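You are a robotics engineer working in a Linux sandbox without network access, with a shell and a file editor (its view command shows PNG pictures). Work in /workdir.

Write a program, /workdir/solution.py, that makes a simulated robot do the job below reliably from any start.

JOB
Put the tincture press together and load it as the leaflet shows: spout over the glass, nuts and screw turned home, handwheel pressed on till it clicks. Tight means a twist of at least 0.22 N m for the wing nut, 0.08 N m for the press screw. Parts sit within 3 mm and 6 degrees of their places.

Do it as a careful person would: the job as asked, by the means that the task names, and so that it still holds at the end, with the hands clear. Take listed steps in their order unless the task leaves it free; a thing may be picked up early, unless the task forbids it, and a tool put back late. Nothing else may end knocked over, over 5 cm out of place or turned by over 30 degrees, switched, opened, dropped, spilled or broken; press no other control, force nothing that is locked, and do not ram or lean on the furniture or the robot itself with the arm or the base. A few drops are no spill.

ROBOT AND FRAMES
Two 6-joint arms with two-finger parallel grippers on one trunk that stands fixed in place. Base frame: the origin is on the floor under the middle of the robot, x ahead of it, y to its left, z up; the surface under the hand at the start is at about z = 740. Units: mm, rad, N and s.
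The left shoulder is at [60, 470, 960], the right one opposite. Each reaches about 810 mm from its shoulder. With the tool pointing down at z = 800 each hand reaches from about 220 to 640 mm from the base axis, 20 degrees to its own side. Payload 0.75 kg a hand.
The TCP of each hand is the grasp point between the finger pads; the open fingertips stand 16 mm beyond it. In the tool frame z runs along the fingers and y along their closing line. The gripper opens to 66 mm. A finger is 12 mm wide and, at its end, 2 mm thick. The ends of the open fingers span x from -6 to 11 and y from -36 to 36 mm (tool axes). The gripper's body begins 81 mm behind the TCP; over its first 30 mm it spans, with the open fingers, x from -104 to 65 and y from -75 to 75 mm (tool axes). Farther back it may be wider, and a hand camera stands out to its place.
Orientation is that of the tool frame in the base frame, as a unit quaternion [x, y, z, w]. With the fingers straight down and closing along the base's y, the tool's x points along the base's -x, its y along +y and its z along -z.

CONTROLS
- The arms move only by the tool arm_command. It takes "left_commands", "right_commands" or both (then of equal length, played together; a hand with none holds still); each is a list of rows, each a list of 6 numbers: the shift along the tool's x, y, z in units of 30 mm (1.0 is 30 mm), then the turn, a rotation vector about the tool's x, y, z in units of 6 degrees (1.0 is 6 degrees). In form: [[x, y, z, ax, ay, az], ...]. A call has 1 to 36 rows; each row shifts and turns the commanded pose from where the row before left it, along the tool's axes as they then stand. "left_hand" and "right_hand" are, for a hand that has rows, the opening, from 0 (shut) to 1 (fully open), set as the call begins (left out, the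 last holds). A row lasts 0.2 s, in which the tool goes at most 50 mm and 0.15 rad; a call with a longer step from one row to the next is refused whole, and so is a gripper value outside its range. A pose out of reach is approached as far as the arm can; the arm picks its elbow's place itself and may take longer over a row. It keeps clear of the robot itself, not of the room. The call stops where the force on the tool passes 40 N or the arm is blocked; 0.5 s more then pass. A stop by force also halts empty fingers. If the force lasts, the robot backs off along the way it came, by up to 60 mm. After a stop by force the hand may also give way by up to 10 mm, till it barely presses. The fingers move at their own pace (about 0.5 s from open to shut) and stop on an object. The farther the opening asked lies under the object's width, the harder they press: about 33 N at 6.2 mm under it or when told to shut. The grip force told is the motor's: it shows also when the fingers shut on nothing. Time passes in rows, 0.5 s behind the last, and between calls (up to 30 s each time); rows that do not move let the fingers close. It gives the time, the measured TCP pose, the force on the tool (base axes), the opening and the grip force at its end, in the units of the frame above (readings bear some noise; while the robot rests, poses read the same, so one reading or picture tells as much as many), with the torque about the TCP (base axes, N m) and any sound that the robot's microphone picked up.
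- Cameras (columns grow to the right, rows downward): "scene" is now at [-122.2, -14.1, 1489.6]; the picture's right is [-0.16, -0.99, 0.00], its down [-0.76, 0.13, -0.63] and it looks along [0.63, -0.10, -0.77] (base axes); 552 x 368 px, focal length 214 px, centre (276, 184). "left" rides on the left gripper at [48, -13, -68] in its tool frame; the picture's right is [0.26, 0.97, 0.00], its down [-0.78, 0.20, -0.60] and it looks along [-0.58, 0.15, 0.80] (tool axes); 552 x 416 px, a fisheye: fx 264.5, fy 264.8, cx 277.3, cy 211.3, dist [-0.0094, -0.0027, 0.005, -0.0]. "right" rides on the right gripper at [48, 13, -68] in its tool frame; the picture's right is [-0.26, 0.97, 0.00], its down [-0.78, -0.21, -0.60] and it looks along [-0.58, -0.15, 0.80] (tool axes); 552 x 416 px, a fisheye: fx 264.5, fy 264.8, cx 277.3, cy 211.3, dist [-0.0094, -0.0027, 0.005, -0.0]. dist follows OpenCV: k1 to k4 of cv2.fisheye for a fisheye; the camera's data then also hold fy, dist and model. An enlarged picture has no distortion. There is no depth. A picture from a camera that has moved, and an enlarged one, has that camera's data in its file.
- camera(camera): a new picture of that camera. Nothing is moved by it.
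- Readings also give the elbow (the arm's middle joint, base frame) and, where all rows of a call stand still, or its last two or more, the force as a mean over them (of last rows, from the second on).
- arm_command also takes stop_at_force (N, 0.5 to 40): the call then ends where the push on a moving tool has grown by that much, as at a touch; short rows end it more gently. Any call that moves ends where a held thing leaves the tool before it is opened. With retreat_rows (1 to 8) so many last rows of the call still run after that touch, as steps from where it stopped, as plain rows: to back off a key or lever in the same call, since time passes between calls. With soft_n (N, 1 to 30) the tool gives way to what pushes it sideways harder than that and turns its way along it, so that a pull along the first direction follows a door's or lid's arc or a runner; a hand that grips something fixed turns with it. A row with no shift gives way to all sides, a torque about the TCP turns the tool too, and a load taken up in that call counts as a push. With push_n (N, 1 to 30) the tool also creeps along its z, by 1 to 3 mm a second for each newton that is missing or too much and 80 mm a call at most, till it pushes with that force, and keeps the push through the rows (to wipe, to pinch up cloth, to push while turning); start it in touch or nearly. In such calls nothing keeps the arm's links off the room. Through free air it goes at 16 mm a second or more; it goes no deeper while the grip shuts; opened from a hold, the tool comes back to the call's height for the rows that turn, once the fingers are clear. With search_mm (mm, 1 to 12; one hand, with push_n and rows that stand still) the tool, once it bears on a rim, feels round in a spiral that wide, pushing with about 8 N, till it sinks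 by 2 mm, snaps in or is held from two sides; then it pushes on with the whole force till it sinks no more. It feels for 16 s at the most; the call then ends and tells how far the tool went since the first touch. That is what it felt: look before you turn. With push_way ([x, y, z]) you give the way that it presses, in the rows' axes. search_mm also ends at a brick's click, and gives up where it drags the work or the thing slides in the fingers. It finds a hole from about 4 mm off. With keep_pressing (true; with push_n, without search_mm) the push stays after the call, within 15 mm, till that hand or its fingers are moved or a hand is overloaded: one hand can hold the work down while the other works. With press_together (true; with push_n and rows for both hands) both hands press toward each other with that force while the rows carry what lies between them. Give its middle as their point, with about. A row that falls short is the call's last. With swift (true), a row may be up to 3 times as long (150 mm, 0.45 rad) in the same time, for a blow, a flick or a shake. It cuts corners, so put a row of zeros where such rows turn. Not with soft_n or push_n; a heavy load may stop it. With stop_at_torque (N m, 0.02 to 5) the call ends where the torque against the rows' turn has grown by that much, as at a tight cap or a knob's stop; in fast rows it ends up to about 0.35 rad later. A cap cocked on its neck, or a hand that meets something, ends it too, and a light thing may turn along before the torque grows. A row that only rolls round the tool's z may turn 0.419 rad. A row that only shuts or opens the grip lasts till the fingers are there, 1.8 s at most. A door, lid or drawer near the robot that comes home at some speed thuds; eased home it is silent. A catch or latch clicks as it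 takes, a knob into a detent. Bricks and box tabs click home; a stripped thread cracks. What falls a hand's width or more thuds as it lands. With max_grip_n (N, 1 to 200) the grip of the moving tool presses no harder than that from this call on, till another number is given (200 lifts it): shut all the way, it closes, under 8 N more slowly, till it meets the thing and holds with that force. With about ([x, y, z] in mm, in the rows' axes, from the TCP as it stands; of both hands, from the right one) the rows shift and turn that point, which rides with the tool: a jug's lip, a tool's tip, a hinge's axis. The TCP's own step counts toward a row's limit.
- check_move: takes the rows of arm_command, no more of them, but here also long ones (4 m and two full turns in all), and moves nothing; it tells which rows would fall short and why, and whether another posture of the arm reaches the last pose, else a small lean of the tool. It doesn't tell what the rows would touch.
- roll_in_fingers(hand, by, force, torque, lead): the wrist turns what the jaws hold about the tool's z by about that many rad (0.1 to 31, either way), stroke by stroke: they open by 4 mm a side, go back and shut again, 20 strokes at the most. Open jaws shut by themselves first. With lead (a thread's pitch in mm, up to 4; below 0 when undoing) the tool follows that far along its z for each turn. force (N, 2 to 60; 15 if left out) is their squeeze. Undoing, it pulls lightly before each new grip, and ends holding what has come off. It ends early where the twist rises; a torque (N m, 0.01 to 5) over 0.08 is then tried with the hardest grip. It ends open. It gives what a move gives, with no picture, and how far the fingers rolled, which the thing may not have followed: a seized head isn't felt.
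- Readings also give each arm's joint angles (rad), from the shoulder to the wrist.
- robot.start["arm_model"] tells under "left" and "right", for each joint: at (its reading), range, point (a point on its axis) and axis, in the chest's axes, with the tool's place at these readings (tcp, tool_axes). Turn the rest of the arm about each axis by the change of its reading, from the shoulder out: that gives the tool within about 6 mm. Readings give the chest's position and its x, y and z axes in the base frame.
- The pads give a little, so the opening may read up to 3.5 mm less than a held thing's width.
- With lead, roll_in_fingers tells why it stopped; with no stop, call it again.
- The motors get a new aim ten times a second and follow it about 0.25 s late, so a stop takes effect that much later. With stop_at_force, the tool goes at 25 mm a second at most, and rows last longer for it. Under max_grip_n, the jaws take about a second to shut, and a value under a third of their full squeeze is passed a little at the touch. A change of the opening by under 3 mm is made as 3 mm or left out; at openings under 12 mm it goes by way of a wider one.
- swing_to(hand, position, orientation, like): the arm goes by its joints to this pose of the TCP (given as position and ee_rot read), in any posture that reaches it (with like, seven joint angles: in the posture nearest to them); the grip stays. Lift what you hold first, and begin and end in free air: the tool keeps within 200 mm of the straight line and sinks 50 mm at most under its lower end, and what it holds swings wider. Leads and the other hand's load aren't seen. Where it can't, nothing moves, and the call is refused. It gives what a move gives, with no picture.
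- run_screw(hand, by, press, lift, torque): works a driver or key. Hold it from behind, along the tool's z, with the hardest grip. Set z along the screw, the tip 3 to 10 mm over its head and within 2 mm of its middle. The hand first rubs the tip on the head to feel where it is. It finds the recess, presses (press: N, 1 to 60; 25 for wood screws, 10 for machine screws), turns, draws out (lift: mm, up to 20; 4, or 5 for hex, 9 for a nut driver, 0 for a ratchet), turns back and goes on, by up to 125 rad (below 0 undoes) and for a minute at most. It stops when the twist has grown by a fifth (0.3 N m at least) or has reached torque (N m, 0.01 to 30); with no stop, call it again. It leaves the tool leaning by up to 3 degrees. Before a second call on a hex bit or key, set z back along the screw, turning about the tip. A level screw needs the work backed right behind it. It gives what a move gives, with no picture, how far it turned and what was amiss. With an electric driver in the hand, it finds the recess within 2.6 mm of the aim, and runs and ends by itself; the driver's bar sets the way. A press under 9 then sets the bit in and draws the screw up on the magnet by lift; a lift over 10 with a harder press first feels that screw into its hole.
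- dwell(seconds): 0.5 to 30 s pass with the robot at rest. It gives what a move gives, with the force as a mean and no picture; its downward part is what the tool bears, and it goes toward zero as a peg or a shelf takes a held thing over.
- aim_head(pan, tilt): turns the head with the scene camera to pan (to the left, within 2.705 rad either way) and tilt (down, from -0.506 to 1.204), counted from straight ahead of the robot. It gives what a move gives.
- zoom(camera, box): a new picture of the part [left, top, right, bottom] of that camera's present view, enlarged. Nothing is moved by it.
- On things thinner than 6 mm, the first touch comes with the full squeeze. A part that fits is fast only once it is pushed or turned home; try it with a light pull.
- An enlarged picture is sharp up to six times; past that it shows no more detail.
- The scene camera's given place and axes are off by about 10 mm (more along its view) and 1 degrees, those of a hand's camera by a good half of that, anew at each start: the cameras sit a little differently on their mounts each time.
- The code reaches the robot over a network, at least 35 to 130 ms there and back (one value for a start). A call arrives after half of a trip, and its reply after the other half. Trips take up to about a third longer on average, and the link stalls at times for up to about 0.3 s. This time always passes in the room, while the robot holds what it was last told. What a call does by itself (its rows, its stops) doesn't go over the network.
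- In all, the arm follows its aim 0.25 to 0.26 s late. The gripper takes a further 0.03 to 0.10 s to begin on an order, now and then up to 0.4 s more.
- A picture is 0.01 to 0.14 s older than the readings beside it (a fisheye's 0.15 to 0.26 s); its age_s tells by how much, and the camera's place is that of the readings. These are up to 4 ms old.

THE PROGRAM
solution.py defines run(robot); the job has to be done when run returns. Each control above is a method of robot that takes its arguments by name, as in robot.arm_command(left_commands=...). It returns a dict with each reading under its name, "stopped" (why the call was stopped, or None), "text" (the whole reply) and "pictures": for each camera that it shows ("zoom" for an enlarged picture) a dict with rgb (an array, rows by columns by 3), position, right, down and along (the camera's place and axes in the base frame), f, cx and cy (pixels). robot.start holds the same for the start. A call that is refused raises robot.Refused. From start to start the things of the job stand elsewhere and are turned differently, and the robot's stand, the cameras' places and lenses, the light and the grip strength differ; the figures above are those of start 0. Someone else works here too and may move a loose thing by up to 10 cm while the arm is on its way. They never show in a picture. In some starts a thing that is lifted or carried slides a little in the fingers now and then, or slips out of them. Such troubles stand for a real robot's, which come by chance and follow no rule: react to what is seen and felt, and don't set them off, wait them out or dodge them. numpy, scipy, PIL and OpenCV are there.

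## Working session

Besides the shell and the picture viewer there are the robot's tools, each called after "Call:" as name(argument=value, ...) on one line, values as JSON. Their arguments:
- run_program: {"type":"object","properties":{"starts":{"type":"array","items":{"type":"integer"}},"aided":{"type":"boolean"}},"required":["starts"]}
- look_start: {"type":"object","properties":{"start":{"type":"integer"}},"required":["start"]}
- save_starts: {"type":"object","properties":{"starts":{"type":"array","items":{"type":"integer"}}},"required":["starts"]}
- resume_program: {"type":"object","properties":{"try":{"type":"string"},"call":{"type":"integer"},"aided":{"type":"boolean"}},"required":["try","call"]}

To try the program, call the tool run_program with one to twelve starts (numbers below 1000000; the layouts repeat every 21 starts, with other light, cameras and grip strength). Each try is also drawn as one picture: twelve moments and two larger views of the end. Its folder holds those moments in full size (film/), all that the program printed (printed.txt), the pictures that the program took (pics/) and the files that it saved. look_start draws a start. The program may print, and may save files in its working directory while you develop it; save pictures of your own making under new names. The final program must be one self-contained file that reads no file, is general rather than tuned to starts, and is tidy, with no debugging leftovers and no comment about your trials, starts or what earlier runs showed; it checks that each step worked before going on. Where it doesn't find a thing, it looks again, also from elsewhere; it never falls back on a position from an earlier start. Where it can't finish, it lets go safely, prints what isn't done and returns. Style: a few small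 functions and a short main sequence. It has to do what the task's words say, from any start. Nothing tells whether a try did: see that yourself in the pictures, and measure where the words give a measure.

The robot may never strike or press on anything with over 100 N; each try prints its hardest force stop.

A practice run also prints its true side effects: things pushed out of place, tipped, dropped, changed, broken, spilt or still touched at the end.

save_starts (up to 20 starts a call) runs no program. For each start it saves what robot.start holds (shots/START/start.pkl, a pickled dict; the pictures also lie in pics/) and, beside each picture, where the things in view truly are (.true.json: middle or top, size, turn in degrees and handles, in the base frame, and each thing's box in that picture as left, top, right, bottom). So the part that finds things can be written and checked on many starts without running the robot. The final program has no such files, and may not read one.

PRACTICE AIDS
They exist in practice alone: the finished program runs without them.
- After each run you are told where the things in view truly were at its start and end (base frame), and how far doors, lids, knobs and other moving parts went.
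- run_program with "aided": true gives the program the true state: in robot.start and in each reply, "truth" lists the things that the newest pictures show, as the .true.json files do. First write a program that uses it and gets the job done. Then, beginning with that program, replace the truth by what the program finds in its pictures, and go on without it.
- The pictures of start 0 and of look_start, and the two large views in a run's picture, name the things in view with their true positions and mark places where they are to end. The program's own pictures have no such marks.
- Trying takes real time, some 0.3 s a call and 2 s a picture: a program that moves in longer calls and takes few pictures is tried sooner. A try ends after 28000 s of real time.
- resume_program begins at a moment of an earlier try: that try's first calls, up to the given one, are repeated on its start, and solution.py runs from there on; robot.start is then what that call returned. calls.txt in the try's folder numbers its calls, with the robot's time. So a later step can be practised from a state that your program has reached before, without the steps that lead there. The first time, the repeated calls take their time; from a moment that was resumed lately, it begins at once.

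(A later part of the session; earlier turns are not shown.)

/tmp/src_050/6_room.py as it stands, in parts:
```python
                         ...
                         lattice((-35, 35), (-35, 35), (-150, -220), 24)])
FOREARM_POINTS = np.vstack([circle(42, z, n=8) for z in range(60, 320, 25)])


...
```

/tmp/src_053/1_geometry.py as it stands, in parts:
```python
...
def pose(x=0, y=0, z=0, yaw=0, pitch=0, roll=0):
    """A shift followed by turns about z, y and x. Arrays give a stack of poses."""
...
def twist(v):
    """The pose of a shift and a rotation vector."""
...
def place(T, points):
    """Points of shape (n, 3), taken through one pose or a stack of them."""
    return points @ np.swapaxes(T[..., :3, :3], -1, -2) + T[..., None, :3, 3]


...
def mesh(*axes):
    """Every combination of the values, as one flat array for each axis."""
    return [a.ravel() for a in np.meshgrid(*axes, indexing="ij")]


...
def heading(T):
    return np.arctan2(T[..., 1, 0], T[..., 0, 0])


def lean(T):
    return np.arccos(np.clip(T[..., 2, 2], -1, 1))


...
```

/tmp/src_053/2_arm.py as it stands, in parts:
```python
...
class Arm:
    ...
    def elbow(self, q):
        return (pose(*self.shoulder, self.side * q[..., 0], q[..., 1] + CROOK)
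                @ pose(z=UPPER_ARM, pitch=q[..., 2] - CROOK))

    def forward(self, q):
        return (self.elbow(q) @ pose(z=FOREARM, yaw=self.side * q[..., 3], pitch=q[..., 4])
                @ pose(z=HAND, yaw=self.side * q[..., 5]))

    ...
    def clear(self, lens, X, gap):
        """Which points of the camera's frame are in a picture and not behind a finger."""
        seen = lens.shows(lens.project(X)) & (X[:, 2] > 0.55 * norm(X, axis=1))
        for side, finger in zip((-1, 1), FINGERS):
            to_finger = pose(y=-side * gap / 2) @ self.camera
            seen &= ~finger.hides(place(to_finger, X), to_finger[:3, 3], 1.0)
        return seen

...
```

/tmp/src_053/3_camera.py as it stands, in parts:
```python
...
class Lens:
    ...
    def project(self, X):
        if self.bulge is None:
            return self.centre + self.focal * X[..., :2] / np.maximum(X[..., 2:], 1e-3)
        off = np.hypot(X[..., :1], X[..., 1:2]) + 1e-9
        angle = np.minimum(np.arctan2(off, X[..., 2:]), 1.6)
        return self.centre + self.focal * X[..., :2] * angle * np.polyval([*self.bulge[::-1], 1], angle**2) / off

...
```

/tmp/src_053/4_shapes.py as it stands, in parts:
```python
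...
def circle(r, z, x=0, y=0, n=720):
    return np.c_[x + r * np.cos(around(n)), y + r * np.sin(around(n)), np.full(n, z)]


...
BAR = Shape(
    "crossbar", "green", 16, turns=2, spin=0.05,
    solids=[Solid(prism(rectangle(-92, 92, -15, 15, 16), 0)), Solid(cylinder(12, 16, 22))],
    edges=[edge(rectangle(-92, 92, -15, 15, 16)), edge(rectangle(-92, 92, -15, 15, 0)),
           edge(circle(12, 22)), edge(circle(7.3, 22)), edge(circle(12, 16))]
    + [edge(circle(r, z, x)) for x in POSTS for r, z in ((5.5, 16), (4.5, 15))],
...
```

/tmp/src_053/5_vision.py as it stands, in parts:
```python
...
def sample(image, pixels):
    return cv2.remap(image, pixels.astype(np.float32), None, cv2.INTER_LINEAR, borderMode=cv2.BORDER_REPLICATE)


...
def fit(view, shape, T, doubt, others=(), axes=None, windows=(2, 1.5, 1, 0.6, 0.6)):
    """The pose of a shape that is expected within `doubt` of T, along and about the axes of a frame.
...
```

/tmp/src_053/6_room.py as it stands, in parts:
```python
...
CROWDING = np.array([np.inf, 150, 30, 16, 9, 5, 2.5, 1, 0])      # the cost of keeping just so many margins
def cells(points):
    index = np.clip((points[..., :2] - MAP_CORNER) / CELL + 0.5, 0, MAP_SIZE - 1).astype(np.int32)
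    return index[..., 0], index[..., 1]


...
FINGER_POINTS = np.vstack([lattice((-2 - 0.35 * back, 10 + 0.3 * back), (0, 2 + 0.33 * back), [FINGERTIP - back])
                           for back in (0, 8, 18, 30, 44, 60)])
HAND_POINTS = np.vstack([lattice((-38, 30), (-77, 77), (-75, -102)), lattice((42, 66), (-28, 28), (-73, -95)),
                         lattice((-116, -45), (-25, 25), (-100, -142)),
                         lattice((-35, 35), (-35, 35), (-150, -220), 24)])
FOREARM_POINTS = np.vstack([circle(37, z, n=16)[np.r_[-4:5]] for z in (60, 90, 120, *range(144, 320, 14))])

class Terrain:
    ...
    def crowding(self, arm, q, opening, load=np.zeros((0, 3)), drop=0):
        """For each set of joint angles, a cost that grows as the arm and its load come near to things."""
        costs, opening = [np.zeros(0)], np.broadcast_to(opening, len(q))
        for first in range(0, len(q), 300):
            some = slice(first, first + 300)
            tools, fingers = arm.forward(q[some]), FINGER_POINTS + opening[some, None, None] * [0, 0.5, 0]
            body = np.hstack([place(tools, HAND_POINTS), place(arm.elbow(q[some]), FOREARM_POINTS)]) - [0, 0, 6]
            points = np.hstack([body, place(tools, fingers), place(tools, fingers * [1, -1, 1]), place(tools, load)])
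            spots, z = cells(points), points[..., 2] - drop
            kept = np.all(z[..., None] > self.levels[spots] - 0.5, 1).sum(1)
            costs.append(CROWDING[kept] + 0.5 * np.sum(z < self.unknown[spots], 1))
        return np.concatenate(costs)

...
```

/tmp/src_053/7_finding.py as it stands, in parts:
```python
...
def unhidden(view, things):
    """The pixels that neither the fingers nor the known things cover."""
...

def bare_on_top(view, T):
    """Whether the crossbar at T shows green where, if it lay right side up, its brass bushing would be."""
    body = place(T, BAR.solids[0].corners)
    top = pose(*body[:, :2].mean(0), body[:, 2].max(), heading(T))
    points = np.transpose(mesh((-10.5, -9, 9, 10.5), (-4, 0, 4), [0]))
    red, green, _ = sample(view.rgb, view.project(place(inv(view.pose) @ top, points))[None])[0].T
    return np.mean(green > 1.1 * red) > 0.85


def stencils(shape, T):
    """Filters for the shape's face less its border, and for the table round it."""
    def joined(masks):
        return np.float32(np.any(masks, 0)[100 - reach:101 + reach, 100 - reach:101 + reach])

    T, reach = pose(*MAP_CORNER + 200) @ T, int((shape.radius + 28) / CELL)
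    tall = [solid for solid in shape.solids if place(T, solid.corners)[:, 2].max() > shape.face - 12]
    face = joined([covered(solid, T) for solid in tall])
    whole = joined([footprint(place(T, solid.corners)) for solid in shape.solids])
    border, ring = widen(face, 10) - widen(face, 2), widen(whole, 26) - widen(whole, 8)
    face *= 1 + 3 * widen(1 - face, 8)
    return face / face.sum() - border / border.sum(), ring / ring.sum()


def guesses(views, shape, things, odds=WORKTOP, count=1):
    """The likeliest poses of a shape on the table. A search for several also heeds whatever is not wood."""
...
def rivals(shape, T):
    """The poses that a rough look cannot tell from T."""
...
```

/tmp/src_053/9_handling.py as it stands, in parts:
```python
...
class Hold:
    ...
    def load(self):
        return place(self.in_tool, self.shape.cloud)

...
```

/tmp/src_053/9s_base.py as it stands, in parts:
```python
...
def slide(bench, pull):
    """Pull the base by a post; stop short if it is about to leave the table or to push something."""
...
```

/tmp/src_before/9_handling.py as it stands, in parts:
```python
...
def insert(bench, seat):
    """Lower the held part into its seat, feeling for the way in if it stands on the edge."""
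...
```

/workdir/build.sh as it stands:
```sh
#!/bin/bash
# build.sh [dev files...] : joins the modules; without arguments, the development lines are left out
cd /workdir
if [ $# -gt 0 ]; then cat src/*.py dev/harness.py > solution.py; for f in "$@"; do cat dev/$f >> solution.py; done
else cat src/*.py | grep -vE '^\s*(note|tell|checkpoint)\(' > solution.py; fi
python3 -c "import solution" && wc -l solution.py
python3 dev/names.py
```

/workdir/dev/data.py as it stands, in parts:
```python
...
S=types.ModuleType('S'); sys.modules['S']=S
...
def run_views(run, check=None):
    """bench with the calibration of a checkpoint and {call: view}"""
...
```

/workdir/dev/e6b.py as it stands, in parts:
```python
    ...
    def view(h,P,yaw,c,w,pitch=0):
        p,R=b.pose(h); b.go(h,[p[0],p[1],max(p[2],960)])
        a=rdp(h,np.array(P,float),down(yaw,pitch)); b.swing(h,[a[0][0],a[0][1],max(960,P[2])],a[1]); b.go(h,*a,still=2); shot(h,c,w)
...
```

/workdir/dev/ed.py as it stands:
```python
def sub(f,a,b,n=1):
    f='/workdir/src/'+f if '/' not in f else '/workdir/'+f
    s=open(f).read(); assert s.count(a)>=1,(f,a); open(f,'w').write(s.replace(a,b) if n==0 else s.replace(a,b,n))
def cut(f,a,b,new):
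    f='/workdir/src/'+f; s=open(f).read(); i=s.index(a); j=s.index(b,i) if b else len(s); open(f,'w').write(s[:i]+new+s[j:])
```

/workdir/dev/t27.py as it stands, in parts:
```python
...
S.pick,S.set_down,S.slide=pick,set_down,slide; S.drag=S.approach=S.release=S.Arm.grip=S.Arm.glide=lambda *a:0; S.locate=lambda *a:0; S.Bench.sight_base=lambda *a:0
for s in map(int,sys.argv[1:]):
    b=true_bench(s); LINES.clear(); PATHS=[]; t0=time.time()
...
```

View /workdir/pics/a.png

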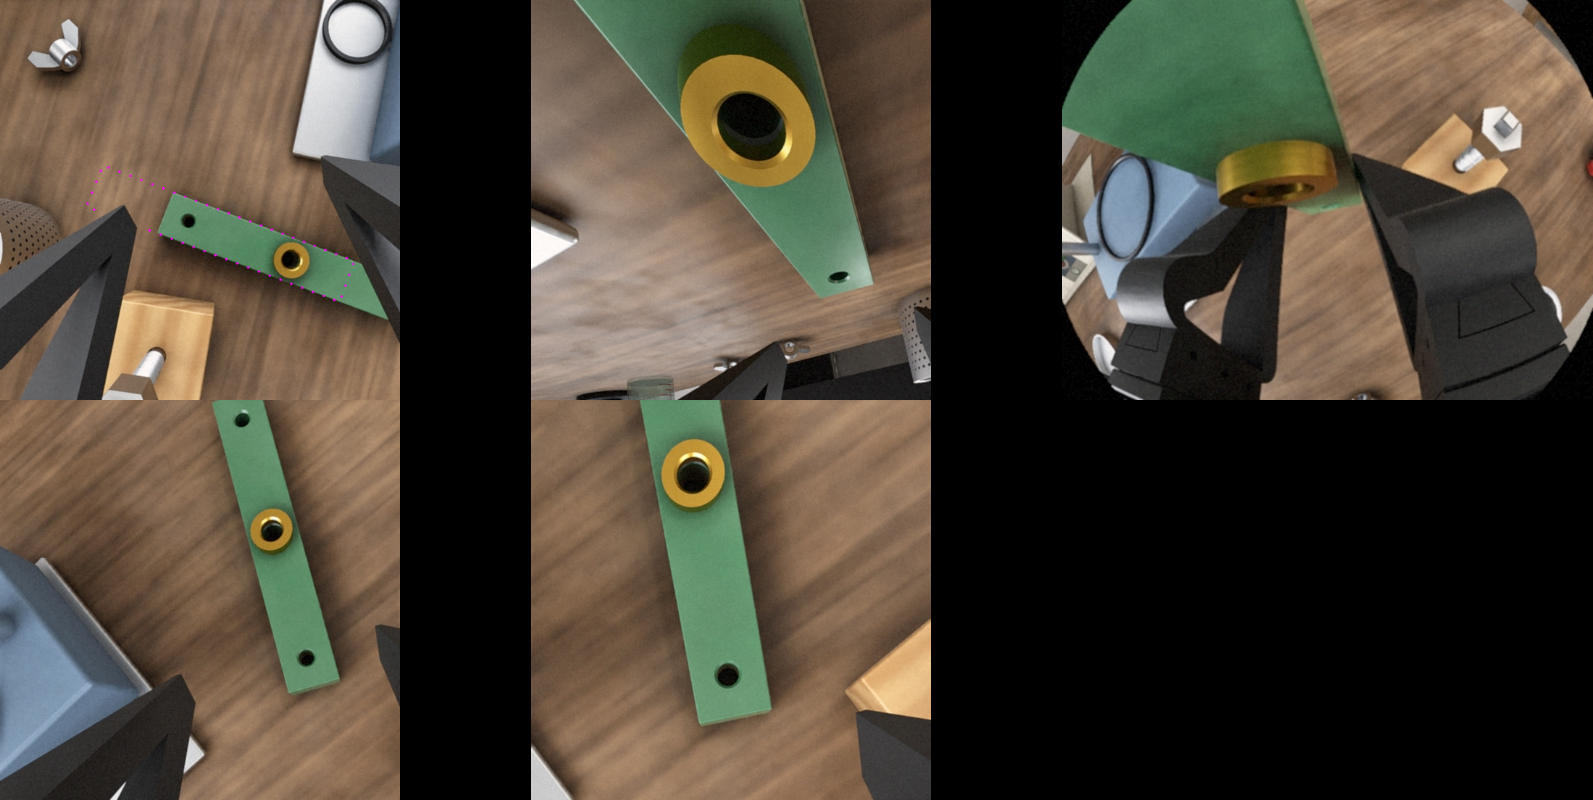

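```bash
cd /workdir/dev; cd ..; grep -lE "measure crossbar" runs/*/notes.txt | wc -l; for f in runs/04[0-9]*/notes.txt runs/05*/notes.txt; do grep -HE "SITS crossbar \[[ 0-9.]+ +[0-9.]+ +(8[0-9]|9[0-9]|1[67][0-9]|180)\.|plan crossbar.*( 832\.| 762\.| 755\.)|measure crossbar.*(-?17[0-9]\.|-?180\.| -?9[0-2]\.[0-9]| -?8[7-9]\.[0-9]) .*\] \[" $f | cut -c6-150; done | head -40; ls runs | tail -32 | tr '\n' ' '
```

```text
118
042_start55/notes.txt:532 SITS crossbar [301.4 172.4   0.6  85.5] -176.4
042_start60/notes.txt:421 SITS crossbar [320.2 170.9   0.1  86.8] -174.9
042_start62/notes.txt:475 SITS crossbar [304.8 167.3   0.4  81.7] -171.3
043_start61/notes.txt:444 SITS crossbar [323.  169.    0.2  84.8] -173.0
044_start67/notes.txt:502 SITS crossbar [246.4 170.7   0.2  87.2] -174.7
046_start76/notes.txt:895 SITS crossbar [276.3 149.1 179.5  79.3] -153.1
046_start76/notes.txt:895 plan crossbar left [454.3 338.1]  [443.2 408.1 832. ] cost 19+17+45 tilt 0.80
048_start211/notes.txt:111 plan crossbar right [ 416.6 -110.5]  [ 327.4 -111.1  832. ] cost 23+17+53 tilt 0.80
048_start211/notes.txt:175 measure crossbar right 0.24 [ 6.3 27.3 15.1 89.7 -9.1 -8.9] [21.1 19.9 12.3]
048_start211/notes.txt:197 plan crossbar right [ 372.6 -191.6]  [ 420.6 -110.   832. ] cost 22+17+49 tilt 0.79
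048_start211/notes.txt:284 plan crossbar left [340.8 272.3]  [318.3 300.9 832. ] cost 21+17+53 tilt 0.81
048_start211/notes.txt:341 measure crossbar left 0.92 [ 1.3  9.4 17.4 89.8 -0.4 -1.6] [79.2 51.  22.3]
048_start211/notes.txt:341 plan crossbar left [292.7 190. ]  [286.5 283.2 832. ] cost 20+17+53 tilt 0.82
048_start211/notes.txt:414 plan crossbar left [347.9 351.5]  [417.7 363.7 832. ] cost 18+24+49 tilt 0.79
048_start211/notes.txt:714 SITS crossbar [287.5  78.2  89.9  44.3] -82.2
048_start211/notes.txt:726 SITS crossbar [286.8  81.9  90.   30.1] -85.9
048_start211/notes.txt:766 measure crossbar left 0.93 [   2.2    0.7   18.4 -180.    -3.6   -0. ] [71.1 29.6 20.6]
048_start211/notes.txt:766 SITS crossbar [217.1 153.3 179.7  57.1] -157.3
048_start211/notes.txt:766 plan crossbar left [448.8 255.7]  [414.4 340.3 832. ] cost 31+23+45 tilt 0.80
048_start211/notes.txt:795 measure crossbar left 0.96 [   1.6    0.2   18.3 -180.     3.5    0. ] [74.3 38.8 21.3]
048_start211/notes.txt:795 SITS crossbar [371.1 153.  179.7   2.7] -157.0
048_start211/notes.txt:795 plan crossbar left [484.8 415.3]  [372.6 316.5 832. ] cost 49+24+45 tilt 0.80
048_start213/notes.txt:104 plan crossbar right [ 294.3 -196.1]  [ 296. -156.  762.] cost 9+8+110 tilt 0.00
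048_start213/notes.txt:126 plan crossbar right [ 298.4 -154.4]  [ 321.9 -136.3  832. ] cost 19+17+50 tilt 0.80
048_start213/notes.txt:160 measure crossbar right 1.00 [   1.9    2.5   21.3 -180.     2.6   -0.1] [44.1 33.3 29.1]
048_start213/notes.txt:165 plan crossbar right [ 321.9 -161.3]  [345.9 -86.9 832. ] cost 18+17+52 tilt 0.80
048_start213/notes.txt:222 plan crossbar right [ 301.2 -266.5]  [ 276.8 -268.3  832. ] cost 18+18+52 tilt 0.81
048_start213/notes.txt:611 SITS crossbar [315.   80.5  90.3  40. ] -84.5
048_start213/notes.txt:654 SITS crossbar [345.8 158.7  89.8   1.6] -162.7
048_start213/notes.txt:654 plan crossbar left [557.9 285.4]  [427.1 294.1 832. ] cost 29+19+48 tilt 0.81
048_start213/notes.txt:665 SITS crossbar [363.8 157.6  89.6   3.7] -161.6
048_start213/notes.txt:665 plan crossbar left [548.9 297.2]  [430.8 281.3 832. ] cost 54+17+48 tilt 0.80
048_start213/notes.txt:675 measure crossbar left 0.56 [ 0.3  6.9 46.9 90.3  0.5 -0.7] [34.4 28.9 25.8]
048_start213/notes.txt:675 SITS crossbar [392.3 150.8 179.6   4.5] -154.8
048_start213/notes.txt:675 plan crossbar left [595.7 299.5]  [462.4 226.8 832. ] cost 117+17+48 tilt 0.80
048_start213/notes.txt:692 measure crossbar left 0.41 [ -9.4  12.1   5.7 -88.7   0.9  -0.6] [36.4 20.8 15.2]
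048_start213/notes.txt:699 SITS crossbar [426.7 148.4 179.5   6.3] -152.4
048_start213/notes.txt:699 plan crossbar right [ 262.2 -373.1]  [485.8 -73.8 832. ] cost 27+17+49 tilt 0.80
048_start216/notes.txt:141 measure crossbar right 1.00 [  1.4   0.4  17.2 180.   -0.1  -0. ] [83.3 67.8 56. ]
048_start216/notes.txt:141 plan crossbar left [363.4   9.7]  [324.  18. 762.] cost 8+8+106 tilt 0.00
049_start232 049_start234 049_start237 049_start241 049_start242 049_start245 049_start246 049_start248 049_start249 049_start250 050_start252 050_start254 050_start256 050_start257 050_start259 050_start260 050_start261 050_start264 050_start265 050_start268 051_start254 052_start254 053_start272 053_start274 053_start276 053_start279 053_start283 053_start284 053_start286 053_start287 053_start288 053_start290 
```

```bash
cd /workdir/dev; python3 - <<'E'
from ed import *
sub('7_finding.py','''def stencils(shape, T):''','''def green_overlap(view, T, others):
    """How well the crossbar at T covers the green in a picture; its long edges alone leave it free to slide."""
    red, green, blue = np.moveaxis(view.rgb, -1, 0)
    seen, beside = (unhidden(view, things) > 0 for things in (others, others + [(BAR, T)]))
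    green, bar = seen & (green > 1.1 * np.maximum(red, blue)), seen & ~beside
    return np.sum(green & bar) / max(np.sum(green | bar), 1)


def stencils(shape, T):''')
E
cat > t83.py <<'E'
from data import *
import re
S.note=lambda *a:None
ims=[]
for run in sys.argv[1:]:
    b,get=run_views(run,'surveyed'); notes=[l for l in open('/workdir/runs/%s/notes.txt'%run) if re.match(r'\d+ measure crossbar',l)]
    calls=sorted({int(l.split()[0]) for l in notes if len(l.split('] ['))>1})
    for c in calls[:12]:
        v=get(max(k for k in get.calls if k<=c)); g=next(guesses([v],BAR,[]),None)
        if g is None: print(run,c,'none'); continue
        fs=[fit(v,BAR,s,[7,7,3,.008,.008,max(.06,.2*(lean(s)>.5))]) for s in rivals(BAR,g)]
        T,sp=max(fs,key=lambda f:f[1]*(lean(f[0])<.5 or bare_on_top(v,f[0])))
        print(run,c,v.size,'lean %.2f sup %.2f iou %.2f'%(lean(T),sp,green_overlap(v,T,[])),'slid30 %.2f slid50 %.2f'%tuple(green_overlap(v,T@pose(x),[]) for x in (30,50)),flush=True)
b,get=run_views('053_start288','surveyed'); T=b.bar.pose@twist(np.array([-13.9,12.7,18.4,-179.6,.2,.2])/DEG); print('false',green_overlap(get(162),T,[]))
E
(timeout 280 python3 t83.py 048_start211 045_start76 > /tmp/o1 2>&1 & timeout 280 python3 t83.py 048_start213 040_start58 048_start216 > /tmp/o2 2>&1; wait); cat /tmp/o1 /tmp/o2
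```

```text
048_start211 63 [552 552] lean 0.00 sup 0.83 iou 0.82 slid30 0.70 slid50 0.60
048_start211 175 [552 552] lean 3.14 sup 0.41 iou 0.31 slid30 0.34 slid50 0.37
048_start211 177 [552 552] lean 1.57 sup 0.80 iou 0.84 slid30 0.65 slid50 0.54
048_start211 197 [552 552] lean 1.57 sup 0.94 iou 0.87 slid30 0.73 slid50 0.63
048_start211 242 [552 552] lean 0.00 sup 0.33 iou 0.69 slid30 0.72 slid50 0.76
048_start211 321 [552 552] lean 1.57 sup 0.55 iou 0.55 slid30 0.65 slid50 0.75
048_start211 341 [552 552] lean 1.57 sup 0.86 iou 0.82 slid30 0.78 slid50 0.68
048_start211 376 [552 416] lean 0.00 sup 0.73 iou 0.82 slid30 0.65 slid50 0.51
048_start211 744 none
048_start211 746 [552 552] lean 0.00 sup 0.66 iou 0.79 slid30 0.58 slid50 0.45
048_start211 766 [552 552] lean 3.14 sup 0.62 iou 0.56 slid30 0.44 slid50 0.42
048_start211 789 [552 416] lean 0.00 sup 0.59 iou 0.79 slid30 0.61 slid50 0.48
false 0.5596645799520829
048_start213 72 [552 552] lean 0.00 sup 0.75 iou 0.80 slid30 0.61 slid50 0.52
048_start213 126 [552 416] lean 0.00 sup 0.81 iou 0.78 slid30 0.70 slid50 0.55
048_start213 160 [552 552] lean 0.00 sup 0.30 iou 0.83 slid30 0.85 slid50 0.88
048_start213 206 [552 552] lean 3.14 sup 0.98 iou 0.69 slid30 0.66 slid50 0.65
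048_start213 628 [552 552] lean 1.57 sup 0.34 iou 0.21 slid30 0.20 slid50 0.16
048_start213 630 none
048_start213 651 [552 552] lean 3.14 sup 0.81 iou 0.89 slid30 0.75 slid50 0.59
048_start213 654 none
048_start213 665 none
048_start213 675 none
048_start213 692 none
048_start213 699 [552 552] lean 3.14 sup 0.67 iou 0.71 slid30 0.49 slid50 0.40
048_start216 66 [552 552] lean 3.14 sup 0.43 iou 0.52 slid30 0.58 slid50 0.66
048_start216 141 [552 416] lean 0.00 sup 0.83 iou 0.84 slid30 0.77 slid50 0.69
048_start216 161 [552 416] lean 0.00 sup 0.86 iou 0.80 slid30 0.74 slid50 0.66
048_start216 241 [552 552] lean 0.00 sup 0.12 iou 0.27 slid30 0.32 slid50 0.34
048_start216 245 none
048_start216 266 [552 552] lean 0.00 sup 0.13 iou 0.18 slid30 0.19 slid50 0.21
048_start216 268 [552 552] lean 1.56 sup 0.88 iou 0.85 slid30 0.70 slid50 0.65
048_start216 271 none
048_start216 286 [552 552] lean 1.57 sup 0.85 iou 0.76 slid30 0.76 slid50 0.66
048_start216 327 [552 416] lean 0.00 sup 0.72 iou 0.82 slid30 0.64 slid50 0.51
048_start216 688 [552 552] lean 3.14 sup 0.71 iou 0.80 slid30 0.86 slid50 0.93
048_start216 734 [552 552] lean 0.00 sup 0.20 iou 0.60 slid30 0.58 slid50 0.57
false 0.5596645799520829
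```

```bash
cd /workdir/dev; python3 - <<'E'
from ed import *
cut('7_finding.py','def bare_on_top','def stencils','''def bare_on_top(view, T):
    """Whether the crossbar at T shows green all along its top, so neither its brass bushing nor the table."""
    body = place(T, BAR.solids[0].corners)
    top = pose(*body[:, :2].mean(0), body[:, 2].max(), heading(T))
    points = np.transpose(mesh(np.outer((-1, 1), (9, 10.5, 20, 30, 40, 50, 60, 85)), (-4, 0, 4), [0]))
    X = place(inv(view.pose) @ top, points)
    red, green, _ = sample(view.rgb, view.project(X)[None])[0].T
    return np.sum(view.arm.clear(view, X, view.gap) & (green < 1.1 * red)) < 5


''')
sub('6_room.py',"FOREARM_POINTS = np.vstack([circle(37, z, n=16)[np.r_[-4:5]] for z in (60, 90, 120, *range(144, 320, 14))])",
"""FOREARM_POINTS = np.vstack([circle(42, z, n=8) for z in range(60, 320, 25)])
FOREARM_UNDERSIDE = np.transpose(mesh([30], [0], range(150, 320, 10)))  # thin posts could pass between those points""")
sub('6_room.py',"""            tools, fingers = arm.forward(q[some]), FINGER_POINTS + opening[some, None, None] * [0, 0.5, 0]
            body = np.hstack([place(tools, HAND_POINTS), place(arm.elbow(q[some]), FOREARM_POINTS)]) - [0, 0, 6]
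""","""            tools, elbows = arm.forward(q[some]), arm.elbow(q[some])
            fingers, underside = FINGER_POINTS + opening[some, None, None] * [0, 0.5, 0], place(elbows, FOREARM_UNDERSIDE)
            body = np.hstack([place(tools, HAND_POINTS), place(elbows, FOREARM_POINTS)]) - [0, 0, 6]
""")
sub('6_room.py',"""            costs.append(CROWDING""","""            kept *= np.all(underside[..., 2] - drop > self.levels[cells(underside)][..., -1], 1)
            costs.append(CROWDING""")
sub('6_room.py',"""            fingers, underside = FINGER_POINTS + opening[some, None, None] * [0, 0.5, 0], place(elbows, FOREARM_UNDERSIDE)
""","""            fingers = FINGER_POINTS + opening[some, None, None] * [0, 0.5, 0]
""")
sub('6_room.py',"""            spots, z = cells(points), points[..., 2] - drop
""","""            spots, z, underside = cells(points), points[..., 2] - drop, place(elbows, FOREARM_UNDERSIDE)
""")
E
cat > t83.py <<'E'
from data import *
import re
S.note=lambda *a:None
for arg in sys.argv[1:]:
    run,cs=arg.split(':'); b,get=run_views(run,'surveyed')
    for c in map(int,cs.split(',')):
        v=get(max(k for k in get.calls if k<=c)); g=next(guesses([v],BAR,[]),None)
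        if g is None: print(run,c,'none'); continue
        fs=[fit(v,BAR,s,[7,7,3,.008,.008,max(.06,.2*(lean(s)>.5))]) for x in (0,30,-30) for s in rivals(BAR,g@pose(x))]
        print(run,c,' '.join('%.1f/%.2f/%d/%.0f'%(lean(T),sp,bare_on_top(v,T),(inv(g)@T)[0,3]) for T,sp in sorted(fs,key=lambda f:-f[1])[:6]),flush=True)
b,get=run_views('053_start288','surveyed'); T=b.bar.pose@twist(np.array([-13.9,12.7,18.4,-179.6,.2,.2])/DEG); print('false',[bare_on_top(get(162),T@pose(x)) for x in range(-100,40,10)])
E
(timeout 280 python3 t83.py 048_start211:177,197,341,766,795 045_start76:612,634,673 > /tmp/o1 2>&1 & timeout 280 python3 t83.py 048_start213:160,206,651,699 040_start58:157,164 048_start216:141,268,286,688 > /tmp/o2 2>&1; wait); cat /tmp/o1 /tmp/o2
```

```text
048_start211 177 1.6/0.80/1/7 1.6/0.79/1/5 1.6/0.78/1/5 1.6/0.76/1/5 1.6/0.61/1/-16 1.6/0.46/1/-7
048_start211 197 1.6/0.94/1/-7 1.6/0.91/1/-14 1.6/0.78/1/11 1.6/0.74/1/-2 1.6/0.73/1/-30 1.6/0.61/0/27
048_start211 341 1.6/0.89/1/23 1.6/0.86/1/14 1.6/0.73/1/28 1.6/0.72/1/5 1.6/0.60/0/-16 1.6/0.58/0/-25
048_start211 766 3.1/0.76/0/-40 3.1/0.62/0/-0 3.1/0.55/0/24 0.0/0.32/0/13 0.0/0.32/0/13 0.0/0.31/0/-43
048_start211 795 3.1/0.96/0/-21 3.1/0.96/0/-21 0.0/0.74/0/-21 0.0/0.74/0/-21 3.1/0.60/0/30 1.6/0.38/0/-4
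045_start76 612 3.1/0.97/1/37 3.1/0.74/0/0 1.6/0.64/1/35 3.1/0.63/0/-30 1.6/0.61/0/22 1.6/0.55/1/35
045_start76 634 3.1/0.96/1/-0 3.1/0.92/1/0 3.1/0.89/0/-20 0.0/0.49/1/0 0.0/0.49/1/0 0.0/0.41/1/-3
045_start76 673 3.1/1.00/1/1 3.1/0.84/1/30 3.1/0.79/1/-30 0.0/0.51/1/2 0.0/0.50/1/4 0.0/0.46/1/-12
false [np.False_, np.False_, np.False_, np.False_, np.False_, np.False_, np.False_, np.False_, np.False_, np.False_, np.False_, np.False_, np.False_, np.False_]
048_start213 160 3.1/0.61/0/33 1.6/0.58/1/-15 3.1/0.49/0/4 3.1/0.32/0/-31 0.0/0.29/0/11 0.0/0.26/0/11
048_start213 206 3.1/0.98/1/4 0.0/0.95/1/4 0.0/0.94/1/4 3.1/0.88/0/-30 3.1/0.83/0/28 0.0/0.55/1/0
048_start213 651 3.1/0.81/1/-21 3.1/0.78/1/-21 3.1/0.55/0/30 0.0/0.40/1/-20 0.0/0.39/1/-21 1.6/0.32/0/-11
048_start213 699 3.1/1.00/1/-43 3.1/0.67/0/-0 1.6/0.53/1/-36 3.1/0.53/0/30 1.6/0.49/0/-7 1.6/0.44/0/29
040_start58 157 1.6/0.91/1/-2 1.6/0.90/1/-2 1.6/0.73/1/-18 1.6/0.64/1/-2 1.6/0.61/1/0 1.6/0.44/1/-19
040_start58 164 1.6/0.95/1/1 1.6/0.88/1/22 1.6/0.68/1/-15 1.6/0.54/1/1 1.6/0.50/1/-11 3.1/0.50/0/-0
048_start216 141 3.1/1.00/0/6 3.1/0.95/0/22 0.0/0.83/0/5 0.0/0.82/0/5 3.1/0.75/0/-30 1.6/0.69/0/0
048_start216 268 1.6/0.97/1/-21 1.6/0.95/1/-20 1.6/0.68/0/16 1.6/0.62/1/-21 1.6/0.61/1/-21 1.6/0.52/0/52
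048_start216 286 1.6/0.95/1/33 1.6/0.85/1/21 1.6/0.83/1/29 1.6/0.71/1/0 1.6/0.69/0/-26 1.6/0.60/0/-24
048_start216 688 3.1/0.84/1/30 3.1/0.71/0/-0 3.1/0.62/0/-23 1.6/0.56/0/0 1.6/0.51/0/31 1.6/0.49/0/1
false [np.False_, np.False_, np.False_, np.False_, np.False_, np.False_, np.False_, np.False_, np.False_, np.False_, np.False_, np.False_, np.False_, np.False_]
```

```bash
cd /workdir/dev; sed -i 's/^for s in map(int,sys.argv\[1:\]):/S.Arm.grip=lambda a,*x: setattr(a,"gap",24)\nfor s in map(int,sys.argv[1:]):/' t27.py; sed -n 44,45p ../src/6_room.py; sed -n 60,78p ../src/6_room.py; (timeout 330 python3 t27.py 13 20 18 19 7 > /tmp/o1 2>&1 & timeout 330 python3 t27.py 4 5 9 16 8 > /tmp/o2 2>&1; wait); cat /tmp/o1 /tmp/o2 | sed "s/\[\] //g; s/\['slide//; s/'\]//; s/\. / /g; s/  */ /g; s/aside/as/; s/carries/car/; s/slides/sl/" | cut -c1-170; python3 -c "
import pickle
print(*[l for l in pickle.load(open('/tmp/plan13.pkl','rb'))[3] if 'draw' in l or 'crossbar' in l],sep='\n')"
```

```text
FOREARM_UNDERSIDE = np.transpose(mesh([30], [0], range(150, 320, 10)))  # thin posts could pass between those points

        self.free = depth_inside((beyond < 20) & (height < TABLE))

    def crowding(self, arm, q, opening, load=np.zeros((0, 3)), drop=0):
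        """For each set of joint angles, a cost that grows as the arm and its load come near to things."""
        costs, opening = [np.zeros(0)], np.broadcast_to(opening, len(q))
        for first in range(0, len(q), 300):
            some = slice(first, first + 300)
            tools, elbows = arm.forward(q[some]), arm.elbow(q[some])
            fingers = FINGER_POINTS + opening[some, None, None] * [0, 0.5, 0]
            body = np.hstack([place(tools, HAND_POINTS), place(elbows, FOREARM_POINTS)]) - [0, 0, 6]
            points = np.hstack([body, place(tools, fingers), place(tools, fingers * [1, -1, 1]), place(tools, load)])
            spots, z, underside = cells(points), points[..., 2] - drop, place(elbows, FOREARM_UNDERSIDE)
            kept = np.all(z[..., None] > self.levels[spots] - 0.5, 1).sum(1)
            kept *= np.all(underside[..., 2] - drop > self.levels[cells(underside)][..., -1], 1)
            costs.append(CROWDING[kept] + 0.5 * np.sum(z < self.unknown[spots], 1))
        return np.concatenate(costs)

    def route(self, arm, goal, load=np.zeros((0, 3))):
        """Joint angles that lift the tool, swing it over what is in the way and lower it onto the goal."""
13 ok 59+8s as 8 car 11 sl 2 ['plan holder [-18 -31.] 32.196460042909294 inf ["slide 272 ('l', '99+8', [-100.0, 100.0]) [370 118.] turn -46 short -6"]
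20 ok 60+11s as 8 car 12 sl 1 ["slide 219 ('r', '69+16', [-230.0, -125.0]) [ 342 -110.] turn 79 short -29"]
18 ok 125+9s as 4 car 11 sl 2 ["slide 40 ('l', '33+7', [-78.0, 52.0]) [323 -36.] turn 28 short -30"]
4 ok 44+7s as 8 car 11 sl 1 ['plan holder [-31 18.] 14.599999999999998 inf ["slide 232 ('l', '57+16', [-239.0, 88.0]) [361 111.] turn -78 short -13"]
5 ok 110+10s as 11 car 12 sl 1 ["slide 185 ('r', '38+7', [-115.0, -171.0]) [ 428 -241.] turn -39 short -28"]
9 ok 93+13s as 13 car 13 sl 2 ['plan holder [-10 17.] 2.7344190677758706 inf ["slide 135 ('r', '51+7', [-21.0, -48.0]) [ 404 -135.] turn -17 short -18"]
plan draw left [645. 116.] [645. 116.] turn 0.00 cost inf later inf now inf
plan draw left [645. 116.] [562. 202.] turn 0.00 cost 17 later 8 now inf
plan crossbar left [562. 202.] goal [548. 210. 740.] cost 3+0+0 tilt 0.00
plan crossbar left [548. 210.] goal [374.  92. 915.] cost 0+0+0 tilt 0.00
```

```bash
cd /workdir; python3 - <<'E'
import sys; sys.path.insert(0,'dev')
from ed import *
sub('6_room.py',"FOREARM_UNDERSIDE = np.transpose(mesh([30], [0], range(150, 320, 10)))  # thin posts could pass between those points",
"FOREARM_UNDERSIDE = np.transpose(mesh([30], [0], range(150, 320, 10)))      # a post fits between the points above")
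E
./build.sh; awk 'length>120' solution.py | wc -l; grep -nE "note\(|tell\(|checkpoint|truth|open\(|pickle|__import__|print\(|DEG|TODO|start [0-9]|trial" solution.py; grep -n "#" solution.py | grep -v "# ------" | cut -c1-10,50-140 | head -70; tail -45 solution.py; rm -rf /tmp/src_054; cp -r src /tmp/src_054; cp solution.py /tmp/final_054.py; md5sum solution.py
```

```text
1965 solution.py
0
668:    trials = np.vstack([np.zeros(len(modes)), RANDOM.normal(size=(4000, len(modes)))])
670:        moves = twist(trials @ modes)
672:        best = trials[np.argsort(-merit * np.exp(-0.005 * np.sum(trials**2, 1)))[:30]]
674:        trials = np.vstack([best, np.tile(best, (40, 1)) + scatter])
743:def footprint(points):
749:    cover = footprint(place(T, solid.corners))
750:    return cover & ~footprint(place(T, solid.hollow.corners)) if solid.hollow and lean(T) < 0.3 else cover
863:        total[widen(np.uint8(footprint(place(T, known.corners))), 5) > 0] = 0, 0.8, 1
871:    table = np.isin(patches, patches[footprint(corners)]) & (wood > 0)
872:    top = footprint(np.c_[MAP_X[table], MAP_Y[table]])
904:    whole = joined([footprint(place(T, solid.corners)) for solid in shape.solids])
1012:        stretch = footprint(np.vstack([self.corners, rectangle(0, min(high[0], 520), low[1], high[1], 0)]))
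1960:        print(f"Stopped: {trouble}. Not mounted:", ", ".join(part.shape.name for part in to_mount))
192:      nd(1)      # as the controller rounds each row
372:    tothe part's frame
375:    firt with, not just to shift it on the table
377:    rithe part so
378:    to that it is carried so
394:    fa       # the height over the table at which that colour shows
397:    ro)      # the radius and the two ends of each cylinder
399:    tu       # its symmetry about z; 0 for a round part
400:    sp       # how far it may have turned about z unnoticed
401:    re       # the poses that it can lie in
402:    le       # others that it can be let go in
403:    su       # the share of its edges that a good picture shows
404:    fa       # how it lies and is held once it has toppled
447:ABOUT_ the base turned so shows the same block and posts
452:ROLLED   # a lying nut rolls on its hub until a wing meets the table
545:    en.3)    # the camera then looks along the screw and cannot tell its lean
735:CROWDI5, 2.5, 1, 0])      # the cost of keeping just so many margins
773:FOREAR0], range(150, 320, 10)))      # a post fits between the points above
825:# Logatness against the table's wood, and the spread of the last.
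945:    sen the base's frame
946:    enve the seat it first meets what takes it
947:    drve the seat the fingers must let it go
948:    piad
949:    tw is tight, in N m
950:    poe room it was last
951:    loo lie there any more
953:    no)      # where it has been looked for in vain
984:      f)     # the distance from the stretch of table that the parts lie on
985:             # the distance inside the table's edge
1132:         # the sleeve hides its outline, and leaves it no other place
1140:    eit finds some edges anywhere
1241:HOVERook from; the cost of setting a part down on the way
1255:    hrray([grasp.tool for grasp in grasps]))[:, 1, 3], 0)     # behind a finger
1307:     p.tool)[1, 3]) @ found      # the fingers centre it
1320:     # the bundle hangs upright, and its outline is too rough to tell more
1372:         # a gentle grip does not shut while the fingertips rub on the table
1621:UPRIG])      # of a hand that points down at each of those points
1622:BALAN        # the middle and the radius of the base's friction on the table
1692:      @ post) < -0.85 * norm(shifts, axis=1)     # it may then swing either way
1896:SETBAch that is left with nothing to choose from raises the second
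    """Put back what is still held, and lift the open fingers off whatever they are at."""
    for _ in range(3):
        if bench.hold and bench.hold.arm.gap > max(bench.hold.grasp.width - 15, 1.5):
            with suppress(*SETBACKS):
                put_aside(bench)
    if bench.hold:
        hold, bench.hold = bench.hold, None
        hold.part.pose = pose(*(hold.pose - hold.origin)[:2, 3]) @ hold.origin
    for arm in bench.arms:
        if arm.tool[2, 3] < TABLE + 270:
            release(arm, arm.gap + 8, 50)
        arm.grip(WIDEST)


def persist(bench, step, *arguments):
    """Do a step; after a setback, free the hands, find what is lost and try again."""
    for attempt in range(TRIES):
        try:
            if attempt:
                free_hands(bench)
            if step is not survey:
                find_lost(bench)
            return step(bench, *arguments)
        except SETBACKS:
            bench.shun()
            if attempt == TRIES - 1:
                raise


def run(robot):
    bench = Bench(robot)
    to_mount = list(bench.parts)
    try:
        persist(bench, survey)
        persist(bench, bring_base_near)
        while to_mount:
            persist(bench, mount, to_mount[0])
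            to_mount.pop(0)
    except Exception as trouble:
        print(f"Stopped: {trouble}. Not mounted:", ", ".join(part.shape.name for part in to_mount))
        with suppress(*SETBACKS):
            free_hands(bench)
    for arm in bench.arms:
        with suppress(*SETBACKS):
            bench.park(arm)
09b003e2d985c0756c94c7337001ce33  solution.py
```

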